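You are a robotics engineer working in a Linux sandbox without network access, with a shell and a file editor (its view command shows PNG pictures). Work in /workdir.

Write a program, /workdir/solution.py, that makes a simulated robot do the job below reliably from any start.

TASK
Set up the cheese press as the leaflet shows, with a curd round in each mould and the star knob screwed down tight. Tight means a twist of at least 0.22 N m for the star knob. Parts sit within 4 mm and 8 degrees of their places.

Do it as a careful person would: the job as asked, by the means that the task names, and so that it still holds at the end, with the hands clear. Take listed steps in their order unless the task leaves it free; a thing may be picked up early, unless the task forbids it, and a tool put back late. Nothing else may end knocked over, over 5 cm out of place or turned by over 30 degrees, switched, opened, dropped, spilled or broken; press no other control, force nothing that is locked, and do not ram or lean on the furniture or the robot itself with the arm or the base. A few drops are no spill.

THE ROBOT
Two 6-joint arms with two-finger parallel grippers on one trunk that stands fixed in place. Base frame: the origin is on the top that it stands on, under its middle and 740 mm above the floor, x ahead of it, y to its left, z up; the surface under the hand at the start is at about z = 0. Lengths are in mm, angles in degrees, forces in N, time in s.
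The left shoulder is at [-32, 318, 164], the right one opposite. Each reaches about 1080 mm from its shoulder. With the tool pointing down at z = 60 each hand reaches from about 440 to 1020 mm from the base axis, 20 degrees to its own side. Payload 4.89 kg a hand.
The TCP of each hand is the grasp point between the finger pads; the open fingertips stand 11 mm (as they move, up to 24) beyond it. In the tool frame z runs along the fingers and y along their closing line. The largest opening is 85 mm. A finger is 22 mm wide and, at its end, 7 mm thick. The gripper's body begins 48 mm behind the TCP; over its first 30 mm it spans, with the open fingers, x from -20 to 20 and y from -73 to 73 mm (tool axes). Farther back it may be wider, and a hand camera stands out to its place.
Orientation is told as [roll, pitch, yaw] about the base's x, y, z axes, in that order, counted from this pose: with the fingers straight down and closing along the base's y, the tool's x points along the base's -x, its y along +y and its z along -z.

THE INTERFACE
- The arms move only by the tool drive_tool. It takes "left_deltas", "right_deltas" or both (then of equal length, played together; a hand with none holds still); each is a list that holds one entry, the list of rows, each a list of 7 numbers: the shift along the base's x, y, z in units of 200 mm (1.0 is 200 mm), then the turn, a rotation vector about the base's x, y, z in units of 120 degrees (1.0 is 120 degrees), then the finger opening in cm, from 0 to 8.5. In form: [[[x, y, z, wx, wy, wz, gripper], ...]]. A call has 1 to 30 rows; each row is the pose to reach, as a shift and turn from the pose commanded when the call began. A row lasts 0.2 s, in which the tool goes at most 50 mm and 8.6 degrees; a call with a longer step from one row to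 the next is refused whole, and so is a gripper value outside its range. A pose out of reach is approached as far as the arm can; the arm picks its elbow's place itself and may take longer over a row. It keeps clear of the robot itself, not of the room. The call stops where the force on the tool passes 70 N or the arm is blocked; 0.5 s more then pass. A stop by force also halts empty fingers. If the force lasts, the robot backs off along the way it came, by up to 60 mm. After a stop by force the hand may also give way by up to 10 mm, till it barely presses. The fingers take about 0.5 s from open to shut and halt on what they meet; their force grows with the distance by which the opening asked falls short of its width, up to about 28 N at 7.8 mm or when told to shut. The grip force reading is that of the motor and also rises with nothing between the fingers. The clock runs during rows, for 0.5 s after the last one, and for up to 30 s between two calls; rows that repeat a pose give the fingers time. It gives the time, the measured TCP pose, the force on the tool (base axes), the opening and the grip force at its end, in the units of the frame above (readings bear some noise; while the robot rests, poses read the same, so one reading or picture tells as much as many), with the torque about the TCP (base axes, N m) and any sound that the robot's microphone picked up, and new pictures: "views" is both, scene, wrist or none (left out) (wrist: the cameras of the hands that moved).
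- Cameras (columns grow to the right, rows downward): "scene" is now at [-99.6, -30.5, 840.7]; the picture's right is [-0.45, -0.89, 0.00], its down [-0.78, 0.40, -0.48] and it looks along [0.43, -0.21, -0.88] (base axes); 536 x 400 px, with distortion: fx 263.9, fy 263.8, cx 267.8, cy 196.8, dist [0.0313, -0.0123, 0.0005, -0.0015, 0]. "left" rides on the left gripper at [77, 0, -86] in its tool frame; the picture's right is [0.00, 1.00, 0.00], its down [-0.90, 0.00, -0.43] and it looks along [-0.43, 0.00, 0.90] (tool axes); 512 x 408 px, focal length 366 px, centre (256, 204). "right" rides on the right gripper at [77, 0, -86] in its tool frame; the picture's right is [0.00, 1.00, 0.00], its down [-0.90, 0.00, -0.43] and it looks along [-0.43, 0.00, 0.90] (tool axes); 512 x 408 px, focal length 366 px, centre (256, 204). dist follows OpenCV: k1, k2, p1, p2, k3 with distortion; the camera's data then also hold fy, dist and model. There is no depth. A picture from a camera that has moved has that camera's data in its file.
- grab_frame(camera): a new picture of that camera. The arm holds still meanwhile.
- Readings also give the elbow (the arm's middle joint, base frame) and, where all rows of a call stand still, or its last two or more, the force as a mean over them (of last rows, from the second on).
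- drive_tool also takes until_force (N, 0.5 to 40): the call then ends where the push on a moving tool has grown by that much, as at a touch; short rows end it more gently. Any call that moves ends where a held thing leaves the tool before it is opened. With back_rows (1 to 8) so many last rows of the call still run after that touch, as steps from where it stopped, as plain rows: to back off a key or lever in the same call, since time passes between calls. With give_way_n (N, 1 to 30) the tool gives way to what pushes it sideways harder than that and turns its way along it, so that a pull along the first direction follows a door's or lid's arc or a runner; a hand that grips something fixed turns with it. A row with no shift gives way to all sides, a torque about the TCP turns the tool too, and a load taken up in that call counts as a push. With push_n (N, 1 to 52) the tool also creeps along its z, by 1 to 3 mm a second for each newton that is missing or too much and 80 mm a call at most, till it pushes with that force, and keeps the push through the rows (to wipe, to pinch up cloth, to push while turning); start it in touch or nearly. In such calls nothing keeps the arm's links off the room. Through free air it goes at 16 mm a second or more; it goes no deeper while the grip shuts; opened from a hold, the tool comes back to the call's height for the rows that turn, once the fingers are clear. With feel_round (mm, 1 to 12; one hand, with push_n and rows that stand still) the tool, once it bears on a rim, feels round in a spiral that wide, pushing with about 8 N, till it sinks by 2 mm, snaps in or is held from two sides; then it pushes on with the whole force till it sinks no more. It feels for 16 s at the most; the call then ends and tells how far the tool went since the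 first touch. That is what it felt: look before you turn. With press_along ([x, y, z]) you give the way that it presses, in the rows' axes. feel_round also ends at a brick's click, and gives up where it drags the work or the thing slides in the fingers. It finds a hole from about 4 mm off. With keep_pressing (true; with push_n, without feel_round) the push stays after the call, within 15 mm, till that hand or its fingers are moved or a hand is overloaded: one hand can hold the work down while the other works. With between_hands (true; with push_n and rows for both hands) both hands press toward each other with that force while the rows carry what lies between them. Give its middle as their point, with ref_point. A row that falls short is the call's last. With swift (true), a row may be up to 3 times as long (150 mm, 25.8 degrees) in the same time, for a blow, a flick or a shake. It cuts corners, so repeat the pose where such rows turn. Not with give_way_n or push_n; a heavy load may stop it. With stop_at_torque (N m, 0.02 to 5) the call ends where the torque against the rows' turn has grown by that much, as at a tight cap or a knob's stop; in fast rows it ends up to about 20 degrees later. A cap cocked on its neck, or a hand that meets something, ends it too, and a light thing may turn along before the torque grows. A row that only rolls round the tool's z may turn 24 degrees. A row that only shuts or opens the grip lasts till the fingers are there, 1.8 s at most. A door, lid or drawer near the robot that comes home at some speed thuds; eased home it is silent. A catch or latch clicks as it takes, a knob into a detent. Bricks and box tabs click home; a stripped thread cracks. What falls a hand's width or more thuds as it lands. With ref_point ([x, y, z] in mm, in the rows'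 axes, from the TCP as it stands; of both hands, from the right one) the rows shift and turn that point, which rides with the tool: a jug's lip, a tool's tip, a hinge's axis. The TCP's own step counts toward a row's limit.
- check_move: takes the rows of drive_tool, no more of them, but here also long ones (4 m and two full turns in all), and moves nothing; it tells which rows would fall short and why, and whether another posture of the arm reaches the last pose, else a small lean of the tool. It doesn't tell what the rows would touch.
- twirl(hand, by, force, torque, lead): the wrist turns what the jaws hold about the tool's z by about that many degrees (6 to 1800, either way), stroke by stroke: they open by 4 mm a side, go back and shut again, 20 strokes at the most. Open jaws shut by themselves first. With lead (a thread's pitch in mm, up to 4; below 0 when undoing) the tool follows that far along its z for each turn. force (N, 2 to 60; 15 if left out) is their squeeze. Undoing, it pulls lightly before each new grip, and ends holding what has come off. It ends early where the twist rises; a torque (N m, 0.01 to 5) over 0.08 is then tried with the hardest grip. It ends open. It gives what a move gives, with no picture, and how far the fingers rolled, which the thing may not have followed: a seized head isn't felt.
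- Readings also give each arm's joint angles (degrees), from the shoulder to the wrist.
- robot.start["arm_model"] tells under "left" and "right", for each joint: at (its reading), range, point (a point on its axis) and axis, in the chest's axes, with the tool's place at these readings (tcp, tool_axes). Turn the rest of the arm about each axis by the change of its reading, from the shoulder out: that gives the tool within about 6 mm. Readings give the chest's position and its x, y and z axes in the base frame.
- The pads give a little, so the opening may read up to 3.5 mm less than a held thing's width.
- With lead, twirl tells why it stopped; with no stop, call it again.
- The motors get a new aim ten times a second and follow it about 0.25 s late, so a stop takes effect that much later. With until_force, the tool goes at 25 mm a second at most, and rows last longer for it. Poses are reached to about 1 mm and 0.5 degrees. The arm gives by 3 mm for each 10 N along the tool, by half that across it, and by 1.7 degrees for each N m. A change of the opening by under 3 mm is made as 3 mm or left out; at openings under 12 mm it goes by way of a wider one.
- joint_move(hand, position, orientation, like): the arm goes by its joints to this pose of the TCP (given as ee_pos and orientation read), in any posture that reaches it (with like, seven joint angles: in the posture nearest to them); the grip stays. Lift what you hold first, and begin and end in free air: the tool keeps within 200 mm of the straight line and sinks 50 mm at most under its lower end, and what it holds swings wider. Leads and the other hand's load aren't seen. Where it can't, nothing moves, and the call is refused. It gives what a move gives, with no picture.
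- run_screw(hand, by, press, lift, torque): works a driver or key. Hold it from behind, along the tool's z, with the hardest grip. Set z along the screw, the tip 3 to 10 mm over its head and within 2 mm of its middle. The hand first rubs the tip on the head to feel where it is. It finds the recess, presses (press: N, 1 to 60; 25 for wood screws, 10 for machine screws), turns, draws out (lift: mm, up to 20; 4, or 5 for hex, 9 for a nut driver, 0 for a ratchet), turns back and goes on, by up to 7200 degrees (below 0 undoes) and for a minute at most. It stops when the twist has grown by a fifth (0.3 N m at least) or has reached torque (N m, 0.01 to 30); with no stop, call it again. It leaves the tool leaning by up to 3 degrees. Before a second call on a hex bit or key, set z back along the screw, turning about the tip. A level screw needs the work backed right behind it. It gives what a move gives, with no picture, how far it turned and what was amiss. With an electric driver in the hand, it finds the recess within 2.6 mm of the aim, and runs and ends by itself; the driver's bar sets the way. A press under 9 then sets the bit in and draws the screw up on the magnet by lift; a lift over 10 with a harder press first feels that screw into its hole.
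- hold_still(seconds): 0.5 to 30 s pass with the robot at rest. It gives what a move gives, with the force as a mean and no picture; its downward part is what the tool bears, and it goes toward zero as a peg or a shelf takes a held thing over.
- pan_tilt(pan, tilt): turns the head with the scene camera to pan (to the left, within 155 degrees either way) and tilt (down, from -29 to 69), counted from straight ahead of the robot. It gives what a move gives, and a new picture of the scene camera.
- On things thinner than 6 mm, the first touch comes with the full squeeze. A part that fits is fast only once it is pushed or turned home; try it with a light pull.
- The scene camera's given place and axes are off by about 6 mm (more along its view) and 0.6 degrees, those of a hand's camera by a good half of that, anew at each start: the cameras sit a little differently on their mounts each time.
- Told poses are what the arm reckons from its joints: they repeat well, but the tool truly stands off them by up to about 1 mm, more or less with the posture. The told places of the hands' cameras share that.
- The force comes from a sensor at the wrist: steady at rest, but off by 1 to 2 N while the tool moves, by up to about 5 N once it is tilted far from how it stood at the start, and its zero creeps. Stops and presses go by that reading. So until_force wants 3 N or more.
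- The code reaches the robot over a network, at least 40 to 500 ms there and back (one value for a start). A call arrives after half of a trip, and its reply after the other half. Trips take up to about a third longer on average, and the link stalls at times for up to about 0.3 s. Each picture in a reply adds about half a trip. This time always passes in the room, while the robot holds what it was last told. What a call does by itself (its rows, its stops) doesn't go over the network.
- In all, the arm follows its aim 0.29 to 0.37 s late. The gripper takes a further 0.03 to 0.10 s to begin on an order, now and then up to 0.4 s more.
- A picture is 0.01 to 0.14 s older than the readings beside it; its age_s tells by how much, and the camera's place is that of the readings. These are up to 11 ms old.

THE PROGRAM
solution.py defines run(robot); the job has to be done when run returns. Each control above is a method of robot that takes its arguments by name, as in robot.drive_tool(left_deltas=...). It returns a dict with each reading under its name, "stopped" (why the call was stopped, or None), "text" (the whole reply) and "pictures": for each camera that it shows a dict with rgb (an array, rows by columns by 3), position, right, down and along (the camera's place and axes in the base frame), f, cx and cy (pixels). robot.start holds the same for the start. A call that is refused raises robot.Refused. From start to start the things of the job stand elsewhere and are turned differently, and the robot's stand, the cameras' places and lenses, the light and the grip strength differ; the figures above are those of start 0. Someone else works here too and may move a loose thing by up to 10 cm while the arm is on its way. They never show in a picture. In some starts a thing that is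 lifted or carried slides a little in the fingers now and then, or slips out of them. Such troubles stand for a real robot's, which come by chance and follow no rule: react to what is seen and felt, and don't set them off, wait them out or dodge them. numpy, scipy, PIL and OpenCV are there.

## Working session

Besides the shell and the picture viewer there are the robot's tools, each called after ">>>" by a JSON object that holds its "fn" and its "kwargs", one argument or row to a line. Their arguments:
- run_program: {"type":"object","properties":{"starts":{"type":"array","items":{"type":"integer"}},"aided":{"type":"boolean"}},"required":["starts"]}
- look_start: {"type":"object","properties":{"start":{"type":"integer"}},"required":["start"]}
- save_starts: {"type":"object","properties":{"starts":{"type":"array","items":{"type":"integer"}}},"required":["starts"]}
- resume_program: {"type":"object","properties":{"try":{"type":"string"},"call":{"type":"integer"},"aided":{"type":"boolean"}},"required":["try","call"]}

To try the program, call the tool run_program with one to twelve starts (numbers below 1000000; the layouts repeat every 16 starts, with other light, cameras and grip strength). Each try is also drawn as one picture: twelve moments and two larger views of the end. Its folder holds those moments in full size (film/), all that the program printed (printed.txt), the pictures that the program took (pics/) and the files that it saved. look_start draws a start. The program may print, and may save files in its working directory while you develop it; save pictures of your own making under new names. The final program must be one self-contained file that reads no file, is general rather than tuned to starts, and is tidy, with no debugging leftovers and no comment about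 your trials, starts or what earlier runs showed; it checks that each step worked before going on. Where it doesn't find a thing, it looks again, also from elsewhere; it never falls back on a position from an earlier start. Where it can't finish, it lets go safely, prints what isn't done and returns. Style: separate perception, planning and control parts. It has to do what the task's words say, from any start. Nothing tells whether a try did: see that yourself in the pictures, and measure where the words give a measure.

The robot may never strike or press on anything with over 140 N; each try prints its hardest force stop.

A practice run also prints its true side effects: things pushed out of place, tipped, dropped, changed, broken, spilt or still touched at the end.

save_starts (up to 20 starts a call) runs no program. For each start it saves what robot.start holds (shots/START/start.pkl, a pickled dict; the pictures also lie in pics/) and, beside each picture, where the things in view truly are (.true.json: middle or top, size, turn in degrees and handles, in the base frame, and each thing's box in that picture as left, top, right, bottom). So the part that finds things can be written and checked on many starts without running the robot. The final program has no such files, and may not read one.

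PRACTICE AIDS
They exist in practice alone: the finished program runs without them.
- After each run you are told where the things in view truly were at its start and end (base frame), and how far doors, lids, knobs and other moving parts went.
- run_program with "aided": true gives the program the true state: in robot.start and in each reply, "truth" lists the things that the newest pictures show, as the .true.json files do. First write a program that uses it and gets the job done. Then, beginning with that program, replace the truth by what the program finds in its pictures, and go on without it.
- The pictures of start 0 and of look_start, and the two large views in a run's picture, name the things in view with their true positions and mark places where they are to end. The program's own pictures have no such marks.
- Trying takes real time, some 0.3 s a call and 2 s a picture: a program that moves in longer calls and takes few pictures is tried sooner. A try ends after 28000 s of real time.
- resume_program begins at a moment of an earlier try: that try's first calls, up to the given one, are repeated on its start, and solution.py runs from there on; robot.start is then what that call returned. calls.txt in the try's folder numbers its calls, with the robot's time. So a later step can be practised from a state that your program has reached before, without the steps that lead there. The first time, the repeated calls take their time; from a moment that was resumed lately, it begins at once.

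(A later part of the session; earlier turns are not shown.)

```bash
cd /workdir; ls; ls dev dev/src; wc -l dev/src/*; cat dev/src/00_head.py dev/src/20_kin.py dev/src/25_room.py
```

```text
dev
pics
runs
shots
solution.py
start0
view
dev:
aid.py
aid_truth.py
build.py
cal10.pkl
cal15.pkl
cal8.pkl
cam.py
cy.py
data.py
e_orbit.py
e_survey.py
ed.py
fake.py
kin0.py
layouts.py
log.py
mkmid.py
mkresume.py
mktruth.py
mont.py
n.sh
ov.py
probe.py
show.py
snap.py
sol.py
solution_021.py
src
t1.py
t10.py
t11.py
t12.py
t13.py
t14.py
t15.py
t16.py
t17.py
t18.py
t19.py
t2.py
t20.py
t21.py
t21b.py
t22.py
t23.py
t24.py
t25.py
t26.py
t27.py
t28.py
t29.py
t3.py
t30.py
t31.py
t32.py
t33.py
t34.py
t35.py
t36.py
t37.py
t38.py
t4.py
t5.py
t6.py
t7.py
t8.py
t9.py
tmp.py
v.py
x.sh
xctl.py
xg.sh
xlib.py

dev/src:
00_head.py
05_shapes.py
10_view.py
12_fit.py
14_search.py
16_stock.py
20_kin.py
25_room.py
27_survey.py
30_grasp.py
32_press.py
40_control.py
45_moves.py
50_scout.py
55_handle.py
60_job.py
    95 dev/src/00_head.py
   176 dev/src/05_shapes.py
   172 dev/src/10_view.py
   131 dev/src/12_fit.py
   202 dev/src/14_search.py
   308 dev/src/16_stock.py
   129 dev/src/20_kin.py
   185 dev/src/25_room.py
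    88 dev/src/27_survey.py
   241 dev/src/30_grasp.py
    45 dev/src/32_press.py
   112 dev/src/40_control.py
    72 dev/src/45_moves.py
    89 dev/src/50_scout.py
   289 dev/src/55_handle.py
   133 dev/src/60_job.py
  2467 total
"""Sets up the cheese press as its leaflet shows."""
from contextlib import contextmanager, suppress
from functools import cached_property
from types import SimpleNamespace
from typing import NamedTuple

import cv2
import numpy as np
from numpy.linalg import inv as inverse
from scipy import ndimage
from scipy.optimize import linprog
from scipy.sparse.csgraph import dijkstra
from scipy.spatial import cKDTree
from scipy.spatial.transform import Rotation

HANDS = ("left", "right")
OTHER = {"left": "right", "right": "left"}
UP = np.array([0.0, 0.0, 1.0])
WIDE_OPEN = 85.0


class Trouble(Exception):
    """A step did not go as planned."""


class FellShort(Trouble):
    """An arm did not get to where it was sent."""


# =============================================================================
# GEOMETRY: poses are 4 x 4 matrices in the base frame, in mm
# =============================================================================

def dot(a, b):
    return np.einsum("...i,...i->...", a, b)


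def unit(v):
    return v / np.sqrt(dot(v, v))[..., None]


def wrapped(degrees, period=360.0):
    return (degrees + period / 2) % period - period / 2


def shift(x=0.0, y=0.0, z=0.0):
    pose = np.eye(4)
    pose[:3, 3] = x, y, z
    return pose


def turn(x=0.0, y=0.0, z=0.0):
    """A turn by a rotation vector given in degrees."""
    pose = np.eye(4)
    pose[:3, :3] = cv2.Rodrigues(np.radians([x, y, z], dtype=float))[0]
    return pose


def turn_between(start, end):
    """The rotation vector, in degrees and base axes, that takes one pose's axes to another's."""
    return Rotation.from_matrix(end[..., :3, :3] @ np.swapaxes(start[..., :3, :3], -1, -2)).as_rotvec(degrees=True)


def moved(pose, points):
    if pose.ndim == 2:
        return (np.reshape(points, (-1, 3)) @ pose[:3, :3].T + pose[:3, 3]).reshape(np.shape(points))
    return np.einsum("...ij,...j->...i", pose[..., :3, :3], points) + pose[..., :3, 3]


def standing(x, y, z=0.0, yaw=0.0):
    return shift(x, y, z) @ turn(z=yaw)


def yaw_of(pose):
    return np.degrees(np.arctan2(pose[1, 0], pose[0, 0]))


def tilt_of(pose):
    return np.degrees(np.arccos(np.clip(pose[2, 2], -1, 1)))


def pointing_down(yaw=0.0, tilt=0.0):
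    """Tool axes with the camera facing along yaw; a tilt about the closing line raises the camera."""
    return turn(z=yaw) @ turn(y=tilt) @ np.diag([-1.0, 1.0, -1.0, 1.0])


def steps_between(start, end, length=45.0, angle=8.0):
    """Evenly spaced poses along the straight way from one pose (left out) to another."""
    travel, swing = end[:3, 3] - start[:3, 3], turn_between(start, end)
    count = int(max(1, np.ceil(np.linalg.norm(travel) / length), np.ceil(np.linalg.norm(swing) / angle)))
    shares = np.arange(1, count + 1)[:, None] / count
    poses = np.tile(np.eye(4), (count, 1, 1))
    poses[:, :3, :3] = Rotation.from_rotvec(shares * swing, degrees=True).as_matrix() @ start[:3, :3]
    poses[:, :3, 3] = start[:3, 3] + shares * travel
    return poses
# =============================================================================
# PLANNING: arm kinematics and clearances
# =============================================================================

FOOT = {"left": np.array([60.0, 420.0, 164.0]), "right": np.array([60.0, -420.0, 164.0])}
SIDE = {"left": -1.0, "right": 1.0}
UPPER_ARM, FOREARM, WRIST_ASIDE, WRIST_AHEAD, WRIST_TO_TCP = 425.0, 392.0, 134.0, 100.0, 242.1
JOINT_LOW = np.array([-167.0, -92.0, 8.0, -63.0, 15.0, -172.0])
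JOINT_HIGH = np.array([167.0, 109.0, 162.5, 270.0, 165.0, 172.0])


def arm_skeleton(hand, joints):
    """Joint centres, link directions and the tool pose for rows of six joint angles."""
    q = np.radians(np.atleast_2d(joints))
    side = SIDE[hand]
    cos, sin = np.cos(q[:, :1] * side), np.sin(q[:, :1] * side)
    ahead = np.hstack([cos, sin, 0 * cos])
    aside = side * np.hstack([-sin, cos, 0 * cos])
    lean, bend = q[:, 1:2], q[:, 1:2] + q[:, 2:3]
    pitch = bend - q[:, 3:4]
    elbow = FOOT[hand] + UPPER_ARM * (ahead * np.sin(lean) + UP * np.cos(lean))
    wrist = elbow + FOREARM * (ahead * np.sin(bend) + UP * np.cos(bend))
    out = ahead * np.cos(pitch) - UP * np.sin(pitch)
    back = ahead * np.sin(pitch) + UP * np.cos(pitch)
    z = aside * np.cos(q[:, 4:5]) - back * np.sin(q[:, 4:5])
    roll = side * q[:, 5:6]
    x = -out * np.cos(roll) - np.cross(z, out) * np.sin(roll)
    knuckle = wrist + WRIST_ASIDE * aside + WRIST_AHEAD * out
    tool = np.tile(np.eye(4), (len(q), 1, 1))
    tool[:, :3, :] = np.stack([x, np.cross(z, x), z, knuckle + WRIST_TO_TCP * z], axis=-1)
    return SimpleNamespace(aside=aside, elbow=elbow, wrist=wrist, out=out, knuckle=knuckle, tool=tool)


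def tool_poses(hand, joints):
    return arm_skeleton(hand, joints).tool


def joint_angles(hand, tools):
    """Elbow-up joint angles for tool poses; rows of NaN where a pose is out of reach."""
    tools = np.reshape(tools, (-1, 4, 4))
    side = SIDE[hand]
    x, z = tools[:, :3, 0], tools[:, :3, 2]
    knuckle = tools[:, :3, 3] - WRIST_TO_TCP * z - FOOT[hand]
    with np.errstate(invalid="ignore", divide="ignore"):
        heading = np.arctan2(knuckle[:, 1], knuckle[:, 0])
        heading -= side * np.arcsin(WRIST_ASIDE / np.hypot(knuckle[:, 0], knuckle[:, 1]))
        ahead = np.stack([np.cos(heading), np.sin(heading), 0 * heading], axis=1)
        aside = side * np.cross(UP, ahead)
        swing = np.arccos(np.clip(dot(z, aside), -1, 1))
        pitch = np.arctan2(-dot(z, ahead), -z[:, 2])
        out = ahead * np.cos(pitch)[:, None] - UP * np.sin(pitch)[:, None]
        wrist = knuckle - WRIST_AHEAD * out
        reach, height = dot(wrist, ahead), wrist[:, 2]
        elbow = np.arccos((reach ** 2 + height ** 2 - UPPER_ARM ** 2 - FOREARM ** 2) / (2 * UPPER_ARM * FOREARM))
        lean = np.arctan2(reach, height) - np.arctan2(FOREARM * np.sin(elbow), UPPER_ARM + FOREARM * np.cos(elbow))
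        roll = np.arctan2(-dot(x, np.cross(z, out)), -dot(x, out))
        q = np.degrees(np.stack([side * heading, lean, elbow, lean + elbow - pitch, swing, side * roll], axis=1))
        q[:, 0] = wrapped(q[:, 0])
        q[~within_limits(q, 0.0)] = np.nan
    return q


def within_limits(joints, spare=3.0):
    return ((joints >= JOINT_LOW + spare) & (joints <= JOINT_HIGH - spare)).all(axis=-1)


def arm_capsules(hand, joints, opening=WIDE_OPEN, load=None):
    """Both ends and the radii of capsules round an arm: seven for its links, then those of its hand and load."""
    s = arm_skeleton(hand, joints)
    foot = np.broadcast_to(FOOT[hand], s.elbow.shape)
    links = [(foot - 140 * UP, foot + 20 * UP, 66),
             (foot + 38 * s.aside, foot + 158 * s.aside, 61),
             (foot + 138 * s.aside, s.elbow + 138 * s.aside, 52),
             (s.elbow + 27 * s.aside, s.elbow + 150 * s.aside, 58),
             (s.elbow + 7 * s.aside, s.wrist + 7 * s.aside, 40),
             (s.wrist - 13 * s.aside, s.wrist + 127 * s.aside, 41),
             (s.knuckle - 110 * s.out, s.knuckle + 10 * s.out, 41)]
    half = opening / 2
    carried = [((0, 0, -262), (0, 0, -110), 42), ((0, -50, -70), (0, 50, -70), 24),
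               ((0, -half - 12, -32), (0, half + 12, -32), 21), ((0, -half, 8), (0, half, 8), 16),
               ((35, 0, -116), (81, 0, -99), 21), ((-42, 0, -110), (-42, 0, -92), 22)]
    for one, other, radius in carried + ([load.capsule()] if load else []):
        links.append((moved(s.tool, np.array(one, float)), moved(s.tool, np.array(other, float)), radius))
    ones, others, radii = zip(*links)
    return np.stack(ones, axis=1), np.stack(others, axis=1), np.array(radii, float)


def segment_gaps(a0, a1, b0, b1):
    """Shortest distances between two sets of line segments."""
    u, v, w = a1 - a0, b1 - b0, a0 - b0
    uu, uv, vv, uw, vw = dot(u, u) + 1e-9, dot(u, v), dot(v, v) + 1e-9, dot(u, w), dot(v, w)
    s = np.clip((uv * vw - vv * uw) / (uu * vv - uv ** 2 + 1e-6), 0, 1)
    t = np.clip((uv * s + vw) / vv, 0, 1)
    s = np.clip((uv * t - uw) / uu, 0, 1)
    return np.linalg.norm(w + s[..., None] * u - t[..., None] * v, axis=-1)


def capsule_gaps(first, second):
    """Per row, the least gap between any capsule of the first set and any of the second."""
    (a0, a1, ra), (b0, b1, rb) = first, second
    gaps = segment_gaps(a0[..., :, None, :], a1[..., :, None, :], b0[..., None, :, :], b1[..., None, :, :])
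    return (gaps - ra[:, None] - rb[None, :]).min(axis=(-2, -1))


def some(capsules, which):
    return capsules[0][..., which, :], capsules[1][..., which, :], capsules[2][which]


def spheres(capsules):
    """Centres and radii of spheres that fill capsules."""
    ones, others, radii = capsules
    counts = np.ceil(np.linalg.norm(ones[0] - others[0], axis=-1) / (0.8 * radii)).astype(int) + 1
    which = np.repeat(np.arange(len(radii)), counts)
    shares = np.concatenate([np.linspace(0, 1, count) for count in counts])[:, None]
    return ones[:, which] + shares * (others - ones)[:, which], radii[which]


def body_gaps(hand, arm):
    """Per row, the least gap of an arm's capsules to each other and to the other arm's foot."""
    other_foot = some(arm_capsules(OTHER[hand], np.zeros(6)), slice(0, 1))
    return np.min([capsule_gaps(some(arm, slice(6, None)), some(arm, slice(0, 3))),
                   capsule_gaps(some(arm, slice(8, None)), some(arm, slice(4, 5))),
                   capsule_gaps(some(arm, slice(3, None)), other_foot)], axis=0)


def arm_gaps(hand, joints, other_arm):
    """Per row of joints, the gap between that arm, less its foot, and the other arm in any of its postures."""
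    ones, others, radii = some(arm_capsules(hand, joints), slice(1, None))
    return capsule_gaps((ones[:, None], others[:, None], radii), some(other_arm, slice(1, None))).min(axis=1)
# =============================================================================
# PLANNING: the room, and routes through it
# =============================================================================



HIGH_TRAVEL, LOW_TRAVEL = 290.0, 70.0
SAG = 0.15


class Room:
    """What is known of the surroundings: the table's edges, the things on it and other clutter."""

    def __init__(self, edges):
        self.edges = edges
        self.things, self.mistakes = [], []
        self.clutter = [self.far_strip()]
        self.bare_cells = np.zeros((0, 2))
        self.travel_height = HIGH_TRAVEL

    def far_strip(self):
        """Points over the table's far side. Tall things are assumed there until the table has been mapped."""
        far = np.argmin(self.edges[:, 2] + np.roll(self.edges[:, 2], 2) - self.edges[:, 0])
        points = at_height(lattice(*[np.arange(-1300.0, 1301.0, 20.0)] * 2), CLUTTER_HEIGHT)
        insets = self.within_edges(points)
        return points[(insets.min(axis=1) > 0) & (insets[:, far] < 230)]

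    def add(self, thing):
        """Enters a thing, in place of any clutter that it accounts for."""
        self.things.append(thing)
        self.clutter = [heap for heap in self.clutter if np.linalg.norm((heap.mean(axis=0) - thing.middle)[:2]) > 40
                        or thing.kind == "leaflet"]

    def trust(self, thing):
        """How much a sighting counts, given how often such a thing turned out not to be at that place."""
        return 0.6 ** sum(mistake.kind == thing.kind and np.linalg.norm(mistake.middle - thing.middle) < 40
                          for mistake in self.mistakes)

    def all(self, kind):
        return [thing for thing in self.things if thing.kind == kind]

    def obstacles(self, without=()):
        points = [thing.points() for thing in self.things if thing not in without]
        return cKDTree(np.vstack([*points, *self.clutter, MAST_SKIN]))

    def within_edges(self, points):
        return self.edges[:, 2] - points[..., :2] @ self.edges[:, :2].T

    def wall_margins(self, arm):
        """An arm's margins to a wall assumed at each edge of the table; behind the robot it is assumed farther out."""
        centres, radii = spheres(some(arm, slice(1, None)))
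        return (self.within_edges(centres) - radii[:, None]).min(axis=1) + 300 * (self.edges[:, 0] < -0.3) - 35

    def floor(self, points):
        """The least height for free travel; beyond the table there may be furniture."""
        return np.where(self.within_edges(points).min(axis=-1) > -60, self.travel_height, HIGH_TRAVEL)


class Space:
    """Where one arm may go. Its methods give margins in mm; below zero a posture is ruled out."""

    def __init__(self, room, hand, without=(), other_joints=None):
        self.room, self.hand = room, hand
        self.obstacles, self.leeway = room.obstacles(without), 0.0
        self.other_arm = None if other_joints is None else arm_capsules(OTHER[hand], other_joints)

    def margins(self, arm, bulky, own_gap):
        """Margins of an arm's capsules, of which only the bulky ones are compared with things on the table."""
        margins = [body_gaps(self.hand, arm) - own_gap, capsule_gaps(some(arm, slice(2, None)), MAST_CAPSULES) - 14,
                   (self.room.wall_margins(arm) + self.leeway).min(axis=1)]
        if self.other_arm is not None:
            margins.append(capsule_gaps(some(arm, slice(1, None)), self.other_arm) - 32)
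        centres, radii = spheres(some(arm, bulky))
        gaps = self.obstacles.query(centres, distance_upper_bound=120.0)[0] - radii
        margins += [gaps.min(axis=1) - 10, (centres[..., 2] - radii).min(axis=1) - 15]
        return np.min(margins, axis=0).clip(None, 30)

    def travel_margins(self, joints, opening=WIDE_OPEN, load=None, own_gap=22.0):
        """Margins for moving freely, well above the loose things."""
        joints = np.atleast_2d(joints)
        reachable = np.isfinite(joints).all(axis=1)
        arm = arm_capsules(self.hand, np.nan_to_num(joints), opening, load)
        ones, others, radii = some(arm, slice(4, None))
        heights = np.min([ends[..., 2] - radii - self.room.floor(ends) for ends in (ones, others)], axis=(0, 2))
        return np.where(reachable, np.minimum(self.margins(arm, slice(1, None), own_gap), heights), -1e3)

    def way_margins(self, joints, opening, load=None):
        """Margins of straight ways, given as rows of postures, that lead from among the things up into free air."""
        arm = arm_capsules(self.hand, np.nan_to_num(joints).reshape(-1, 6))
        margins = self.margins(arm, slice(1, 7), own_gap=16.0).reshape(len(joints), -1).min(axis=1)
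        at_top = self.travel_margins(joints[:, -1], opening, load, own_gap=10.0)
        return np.minimum(margins, 30 + 2 * at_top.clip(None, 0))

    def hand_gap(self, tools, slabs):
        """The least gap, over some poses, between the hand's true shape and what it could come down on."""
        corners = np.vstack([at_height(outline(slab, 50.0)[0], z) for slab in slabs for z in slab[5:7]])
        gap = 30.0
        for tool in tools:
            lowest = moved(tool, corners)[:, 2].min()
            near = self.obstacles.data[self.obstacles.query_ball_point(moved(tool, -85 * UP), 135.0)]
            near = moved(inverse(tool), near[near[:, 2] > lowest - 0.8])
            gap = slab_distance(near, slabs).min(initial=gap) if lowest > 0.5 else -1.0
            if gap < 0:
                break
        return gap

    def load_gap(self, tool, out, load):
        """The least gap between a load and anything else on a straight way out. Its far parts sag and rise late."""
        points, shifts = moved(tool, load.points()), np.linspace(0.07, 1.0, 20)[:, None, None] * out
        sag = SAG * np.linalg.norm((points - tool[:3, 3])[:, :2], axis=1, keepdims=True)
        points = points + shifts - UP * np.minimum(sag, shifts[..., 2:] - shifts[0, :, 2:])
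        gap = self.obstacles.query(points, distance_upper_bound=30.0)[0].min()
        return min(30.0, gap - 0.03 * np.linalg.norm(out[:2]))

    def thing_gap(self, thing):
        """The gap between a thing and anything else but what it stands on."""
        near = self.obstacles.data[self.obstacles.query_ball_point(thing.middle, 150.0)]
        near = near[near[:, 2] > thing.points()[:, 2].min() + 2]
        return slab_distance(moved(inverse(thing.pose), near), SHAPES[thing.kind]).min(initial=30.0)

    def route(self, start, goal, opening=WIDE_OPEN, load=None, caution=0.0):
        """Postures to pass through in straight joint moves, from one posture to another, with a margin to spare.

        An arm that sets out from beyond the table's edge shows that no wall stands so near there.
        """
        self.leeway = -self.room.wall_margins(arm_capsules(self.hand, start, opening, load)).clip(None, 0)
        ends = np.array([start, goal])
        slack = np.minimum(self.travel_margins(ends, opening, load) - caution, 0) - 1

        def free(one, other):
            joints = np.linspace(one, other, int(joint_distance(one, other) / 15) + 2)
            near_end = joint_distance(joints[:, None], ends) < 150
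            return (self.travel_margins(joints, opening, load) >= caution + (near_end * slack).min(axis=1)).all()

        if free(start, goal):
            return ends
        random = np.random.default_rng()
        raised = [joint_angles(self.hand, shift(z=z) @ tool_poses(self.hand, ends)) for z in (50, 100, 170, 250)]
        for count, spread, headings in ((80, 1.0, 0), (0, 0.0, 2), (0, 0.0, 5), (150, 1.5, 3), (400, 2.5, 5)):
            nodes = start + random.uniform(-0.1, 1.1, (count, 1)) * (goal - start)
            folds = folded(np.linspace(start[0], goal[0], headings), np.linspace(start[5], goal[5], min(headings, 3)))
            nodes = np.vstack([nodes + spread * random.normal(size=(count, 4)) @ DETOURS, folds, *raised])
            nodes = nodes[within_limits(nodes, 0.0)]
            nodes = np.vstack([ends, nodes[self.travel_margins(nodes, opening, load) > caution + 4]])
            chain = shortest_chain(nodes, free, patience=100 + 60 * headings)
            if chain is not None:
                return nodes[chain]
        raise Trouble(f"there is no free way for the {self.hand} arm")


FOLDS = ((0, 90), (-12, 100), (-22, 62), (-24, 90), (-35, 115), (-5, 40))
DETOURS = np.array([[25.0, 0, 0, 0, 0, 0], [0, 16, 0, 16, 0, 0], [0, 0, 18, 18, 0, 0], [0, 0, 0, 0, 0, 40]])


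def folded(headings, rolls):
    """Postures with the hand drawn in and high, pointing down."""
    return np.reshape([[heading, lean, bend, lean + bend, 90.0, roll]
                       for heading in headings for roll in rolls for lean, bend in FOLDS], (-1, 6))


def joint_distance(one, other):
    """Roughly how far, in mm, some part of the arm goes between two postures."""
    return np.linalg.norm((one - other) * (13.0, 13.0, 10.0, 6.0, 5.0, 3.0), axis=-1)


def shortest_chain(nodes, free, patience):
    """Indices of a short chain of free steps from the first node to the second; steps are checked on demand."""
    lengths = joint_distance(nodes[:, None], nodes) + 60
    checked = set()
    for _ in range(patience):
        before = dijkstra(lengths, indices=0, return_predecessors=True)[1]
        chain = [1]
        while chain[0] > 0:
            chain.insert(0, before[chain[0]])
        if chain[0] < 0:
            return None
        steps = [step for step in zip(chain, chain[1:]) if step not in checked]
        for one, other in steps:
            if not free(nodes[one], nodes[other]):
                lengths[one, other] = lengths[other, one] = 0
                break
            checked.add((one, other))
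        else:
            return chain
    return None
```

```bash
cd /workdir/dev; cat src/30_grasp.py
```

```text
# =============================================================================
# PLANNING: grasps, and the ways to and from them
# =============================================================================

class Grip(NamedTuple):
    """How a kind of thing is held."""
    width: float  # its width between the pads
    pinch: float  # the height on it about which the hand may tilt
    lowest: float  # how low on it the pads go
    approaches: tuple  # openings with which to come down on it, the roomiest first
    hold: float  # the opening asked while it is held
    release: float  # the opening that lets it go
    most_tilt: int
    sites: tuple = ((0, 0, 0, 0),)  # the x, y and yaw of the hand on it, each with a cost


PAN_SITES = ([(-32, y, 0, 0) for y in (-44.85, 44.85)] + [(32, y, 0, 8) for y in (-44.85, 44.85)]
             + [(x, 0, 90, 25) for x in (-99.8, 99.8)])
BAR_SITES = [(0, 0, 0, 0), (-30, 0, 0, 14), (-64, 0, 0, 24), (64, 0, 0, 28)]
GRIPS = {"pan": Grip(2.3, 15, 5.5, (8,), 0, 8, 15, PAN_SITES),
         "mould": Grip(58, 46, 32, (76, 66), 50, 67, 45),
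         "curd": Grip(48, 42, 36, (68, 57), 43, 57, 15),
         "follower": Grip(24, 28, 14, (42, 32), 14, 36, 45),
         "bar": Grip(34, 12, 6, (48, 41), 24, 44, 45, BAR_SITES),
         "spring": Grip(19, 21, 8, (34, 26), 11, 29, 45),
         "washer": Grip(28, 8, 1.8, (42, 35), 18, 36, 15),
         "knob": Grip(45, 16, 4, (62, 54), 35, 56, 30)}
PAD_HALF_WIDTH = 11.0
MOST_LEAN = 45.0
WAY_SHARES = np.array([0.0, 0.07, 0.17, 0.32, 0.52, 0.75, 1.0])
GOOD_MERIT, POOR_MERIT = 52.0, 5.0
RUN_UP = 11.0
STRETCHED_ELBOW = 26.0


def grasps(kind, tipped=False):
    """Tool poses in a thing's frame with their tilts and costs, the cheapest first. A tipped thing has more."""
    rule, result = GRIPS[kind], []
    tilts = range(-rule.most_tilt, rule.most_tilt + 1, 15)
    ways = [(rule.pinch, rule.pinch - rule.lowest, tilt, tilt) for tilt in tilts]
    if tipped:
        pinch, fallen = rule.pinch if kind == "follower" else SHAPES[kind][:, 6].max() / 2, LYING_TILT[kind]
        below = min(15.0, moved(ATTITUDES[kind][1].rest, pinch * UP)[2] - 1.2)
        leans = {"follower": [-MOST_LEAN], "mould": [-MOST_LEAN, 0.0, MOST_LEAN]}.get(kind, [-MOST_LEAN, 0.0])
        ways += [(pinch, below, side * (fallen + lean), lean) for lean in leans for side in ((1, -1) if lean else (1,))]
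    for pinch, below, tilt, lean in ways:
        depth = (below - PAD_HALF_WIDTH * abs(np.sin(np.radians(lean)))) / np.cos(np.radians(lean))
        for x, y, yaw, cost in rule.sites:
            pose = standing(x, y, pinch, yaw) @ pointing_down(0, tilt) @ shift(z=depth - finger_reach(rule.width))
            result.append(SimpleNamespace(pose=pose, tilt=tilt, cost=cost + 0.6 * abs(tilt)))
    return sorted(result, key=lambda grasp: grasp.cost)


def attitude_on_table(load):
    """How a load is set down: upright, or as near to that as the hand can lean, or else on its side."""
    level = pointing_down() @ load.pose
    lean = np.degrees(np.arctan2(level[0, 2], level[2, 2]))
    if abs(lean) < MOST_LEAN + 3:
        return np.eye(4)
    left = 90.0 if abs(lean) > 82 and load.kind in LYING_TILT else abs(lean) - MOST_LEAN
    return grounded(load.kind, turn(y=np.sign(lean) * left - lean) @ level)


def come_to_rest(kind, pose):
    """A thing as it stands once it has been let go on the table."""
    thing = Thing(kind, pose)
    return thing if is_lying(thing) else Thing(kind, standing(*pose[:2, 3], 0.0, yaw_of(pose)))


def yaws(step):
    return np.array([turn(z=yaw) for yaw in np.arange(0, 360, step)])


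def twins(thing):
    """Turns of a thing's frame that leave it looking the same."""
    turns = yaws(SYMMETRY.get(thing.kind, 15))
    if is_tipped(thing) and thing.kind in REVERSIBLE:
        return np.vstack([turns, end_for_end(thing.kind) @ turns])
    return turns


def exits(end, load, clear_of=None):
    """Straight moves, with their costs, from a grasp into free air. They lie in the plane between the fingers.

    Off a thing that reaches up to a given height, the move is upright.
    """
    *ends, radius = load.capsule()
    lowest = moved(end, np.array(ends))[:, 2].min() - radius
    rise = max((clear_of or LOW_TRAVEL) + 12 - lowest, LOW_TRAVEL + 32 - end[2, 3])
    if clear_of:
        return [(rise * UP, 0.0)]
    closing = end[:3, 1]
    up = unit(UP - closing * closing[2])
    ahead = np.cross(closing, up)
    lean = np.round(np.degrees(np.arctan2(-end[:3, 2] @ ahead, -end[:3, 2] @ up)))
    angles = {0.0, lean, *np.clip([lean - 35, lean + 35], -50, 50)}
    return [(rise / up[2] * (up + np.tan(np.radians(angle)) * ahead), 0.25 * abs(angle)) for angle in angles]


class Planner:
    """Finds which hand can take a thing where, and how."""

    def __init__(self, room):
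        self.room = room
        self.failed = {hand: np.zeros((0, 6)) for hand in HANDS}

    @contextmanager
    def trying(self, hand, way):
        """Holds any trouble that comes up against a way, so that others are preferred afterwards."""
        try:
            yield
        except Trouble:
            self.failed[hand] = np.vstack([self.failed[hand], way.joints[0]])
            raise

    def distrust(self, hand, joints):
        return 16 * (joint_distance(joints, self.failed[hand]) < 120).sum(axis=-1)

    def best_way(self, space, poses, load, openings, near, clear_of=None):
        """The best straight way between free air and the grasp of a load in one of some poses, or None."""
        ends = poses @ inverse(load.pose)
        level = (np.abs(ends[:, 2, 1]) < 0.6) & (ends[:, 2, 2] < -0.65)
        ways = [SimpleNamespace(end=end, out=out, cost=cost + 40 * end[2, 1] ** 2)
                for end in ends[level] for out, cost in exits(end, load, clear_of)]
        if not ways:
            return None
        tools = np.array([[shift(*(share * way.out)) @ way.end for share in WAY_SHARES] for way in ways])
        joints = joint_angles(space.hand, tools).reshape(len(ways), -1, 6)
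        rows = np.flatnonzero(within_limits(joints).all(axis=1))
        if not len(rows):
            return None
        margins = space.way_margins(joints[rows], openings[0], load)
        hopes = margins / 2 + 24 - joint_distance(joints[rows, -1], near) / 150 - [ways[row].cost for row in rows]
        hopes -= (STRETCHED_ELBOW - joints[rows, :, 2].min(axis=1)).clip(0) + 1.5 * (10 - margins).clip(0)
        hopes -= self.distrust(space.hand, joints[rows, :1])
        best = None
        for hope, row in sorted(zip(hopes[margins > 0], rows[margins > 0]), reverse=True):
            for opening, cost in zip(openings, (0, 10)):
                if best and hope - cost <= best.merit:
                    break
                gap = space.hand_gap(tools[row], hand_slabs(GRIPS[load.kind].width, opening))
                if gap > 1.5 and not clear_of:
                    gap = min(gap, 2 * space.load_gap(ways[row].end, ways[row].out, load))
                merit = hope - cost - 2 * max(0.0, 12 - gap)
                if gap > 1.5 and (best is None or merit > best.merit):
                    best = SimpleNamespace(**vars(ways[row]), joints=joints[row], opening=opening, merit=merit, gap=gap)
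        return best

    def pick(self, space, thing, grasp, near):
        """The best way to a grasp on a thing. A tipped follower has to be passed at the width of its disc."""
        openings = (66, 58) if thing.kind == "follower" and is_tipped(thing) else GRIPS[thing.kind].approaches
        return self.best_way(space, thing.pose @ twins(thing), Thing(thing.kind, inverse(grasp.pose)), openings, near)

    def picks(self, thing, postures, instead_of=None):
        """All ways to take a thing up, the best first."""
        plans = [SimpleNamespace(thing=thing, hand=hand, grasp=grasp, pick=pick, merit=pick.merit - grasp.cost)
                 for hand in HANDS for space in [Space(self.room, hand, [instead_of or thing])]
                 for grasp in grasps(thing.kind, is_tipped(thing))
                 if (pick := self.pick(space, thing, grasp, postures[hand]))]
        return sorted(plans, key=lambda plan: -plan.merit)

    def place(self, space, load, goal, near):
        return self.best_way(space, goal.poses, load, [GRIPS[load.kind].release], near, goal.clear_of)

    def direct(self, thing, goal, postures, instead_of=None):
        """The best plan to take a thing straight to a goal, or None."""
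        spaces, best = [Space(self.room, hand, [instead_of or thing]) for hand in HANDS], None
        for grasp in grasps(thing.kind, is_tipped(thing)):
            if best and best.merit > GOOD_MERIT - grasp.cost + 8 * (grasp.cost == best.grasp.cost):
                break
            for space in spaces if thing.kind != "knob" or not grasp.tilt else ():
                pick = self.pick(space, thing, grasp, postures[space.hand])
                place = pick and self.place(space, Thing(thing.kind, inverse(grasp.pose)), goal, pick.joints[-1])
                if place and (best is None or pick.merit + place.merit - grasp.cost > best.merit):
                    best = SimpleNamespace(thing=thing, hand=space.hand, grasp=grasp, pick=pick, place=place, goal=goal,
                                           merit=pick.merit + place.merit - grasp.cost)
        return best

    def rests(self, load, hands, without=()):
        """Goals on the bare table with room for a load, the handiest for some hands first."""
        spots, size = at_height(self.room.bare_cells, 0.0), SKINS[load.kind][:, 0].max()
        room = cKDTree(self.room.obstacles(without).data[:, :2]).query(spots[:, :2])[0]
        room = np.minimum(room, self.room.within_edges(spots).min(axis=1) - 30) - size
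        reaches = np.array([np.linalg.norm((spots - FOOT[hand])[:, :2], axis=1) for hand in hands])
        costs = (np.abs(reaches - 560) - 180).clip(0).sum(axis=0) + 3 * (70 - room).clip(0)
        costs += 0.15 * np.linalg.norm(spots - self.room.all("base")[0].pose[:3, 3], axis=1)
        order = np.argsort(costs)
        return [SimpleNamespace(poses=shift(*spot) @ yaws(15) @ attitude_on_table(load), clear_of=None, side=None)
                for spot in spots[order][room[order] > 15][:12]]

    def staged(self, thing, goal, postures):
        """A plan to set a thing down where it is easier to take, or None."""
        spaces = {hand: Space(self.room, hand, [thing]) for hand in HANDS}
        plain = Thing(thing.kind, inverse(grasps(thing.kind)[0].pose))
        takers = [hand for hand in HANDS if self.place(spaces[hand], plain, goal, postures[hand])]
        for plan in self.picks(thing, postures)[:4]:
            hand, load = plan.hand, Thing(thing.kind, inverse(plan.grasp.pose))
            for rest in self.rests(load, {hand, hand if hand in takers else OTHER[hand]}, [thing]):
                place = self.place(spaces[hand], load, rest, plan.pick.joints[-1])
                if place and self.is_handy(come_to_rest(thing.kind, place.end @ load.pose), goal, postures, thing):
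                    return SimpleNamespace(**vars(plan), place=place, goal=rest)
        return None

    def is_handy(self, thing, goal, postures, instead_of):
        """Whether a thing could be taken straight to a goal or, if it lies, be set upright."""
        if is_lying(thing):
            return any(abs(plan.grasp.tilt) < 82 for plan in self.picks(thing, postures, instead_of))
        return self.direct(thing, goal, postures, instead_of) is not None

    def stroke(self, space, thing, heading, length, yaw):
        """The way down behind a thing for shut fingers that then push it some length along a heading, or None."""
        along, points = turn(z=heading)[:3, 0], thing.points()
        start = thing.middle - along * (dot(thing.middle - points, along).max() + RUN_UP + PAD_HALF_WIDTH)
        end = shift(*start[:2], points[:, 2].min() + 3 + finger_reach(0.0)) @ pointing_down(heading + yaw)
        way = SimpleNamespace(end=end, out=(LOW_TRAVEL + 50 - end[2, 3]) * UP, push=(length + RUN_UP) * along,
                              opening=0.0)
        tools = np.array([shift(*(push + share * way.out)) @ end
                          for push in np.linspace(way.push, 0, 4) for share in WAY_SHARES[::2]])
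        joints = joint_angles(space.hand, tools)
        if not within_limits(joints).all() or space.way_margins(joints[None], 0.0)[0] < 0:
            return None
        way.joints, way.gap = joints[-4:], space.hand_gap(tools, hand_slabs(0.0))
        way.merit = min(way.gap, 12.0) - self.distrust(space.hand, way.joints[0])
        return way if way.gap > 1.5 else None

    def pushed(self, thing, goal, postures):
        """A plan to push a thing away from what keeps the fingers from getting round it, or None."""
        spaces = [Space(self.room, hand, [thing]) for hand in HANDS]
        headings = np.arange(0, 360, 90 if SYMMETRY.get(thing.kind) == 180 else 30) + yaw_of(thing.pose)
        for length, heading in lattice([35.0, 60.0, 90.0], headings):
            along = turn(z=heading)[:3, 0]
            track = [Thing(thing.kind, shift(*gone * along) @ thing.pose) for gone in np.linspace(0, length, 6)]
            gaps = [spaces[0].thing_gap(passing) for passing in track]
            if min(gaps) < min(gaps[0], 5.0) - 2 or self.room.within_edges(track[-1].points()).min() < 30:
                continue
            plans = [SimpleNamespace(thing=thing, hand=space.hand, pick=way, goal=None, merit=way.merit)
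                     for space in spaces for yaw in (0, 90, -90)
                     if (way := self.stroke(space, thing, heading, length, yaw))]
            if plans and self.is_handy(track[-1], goal, postures, thing):
                return max(plans, key=lambda plan: plan.merit)
        return None
```

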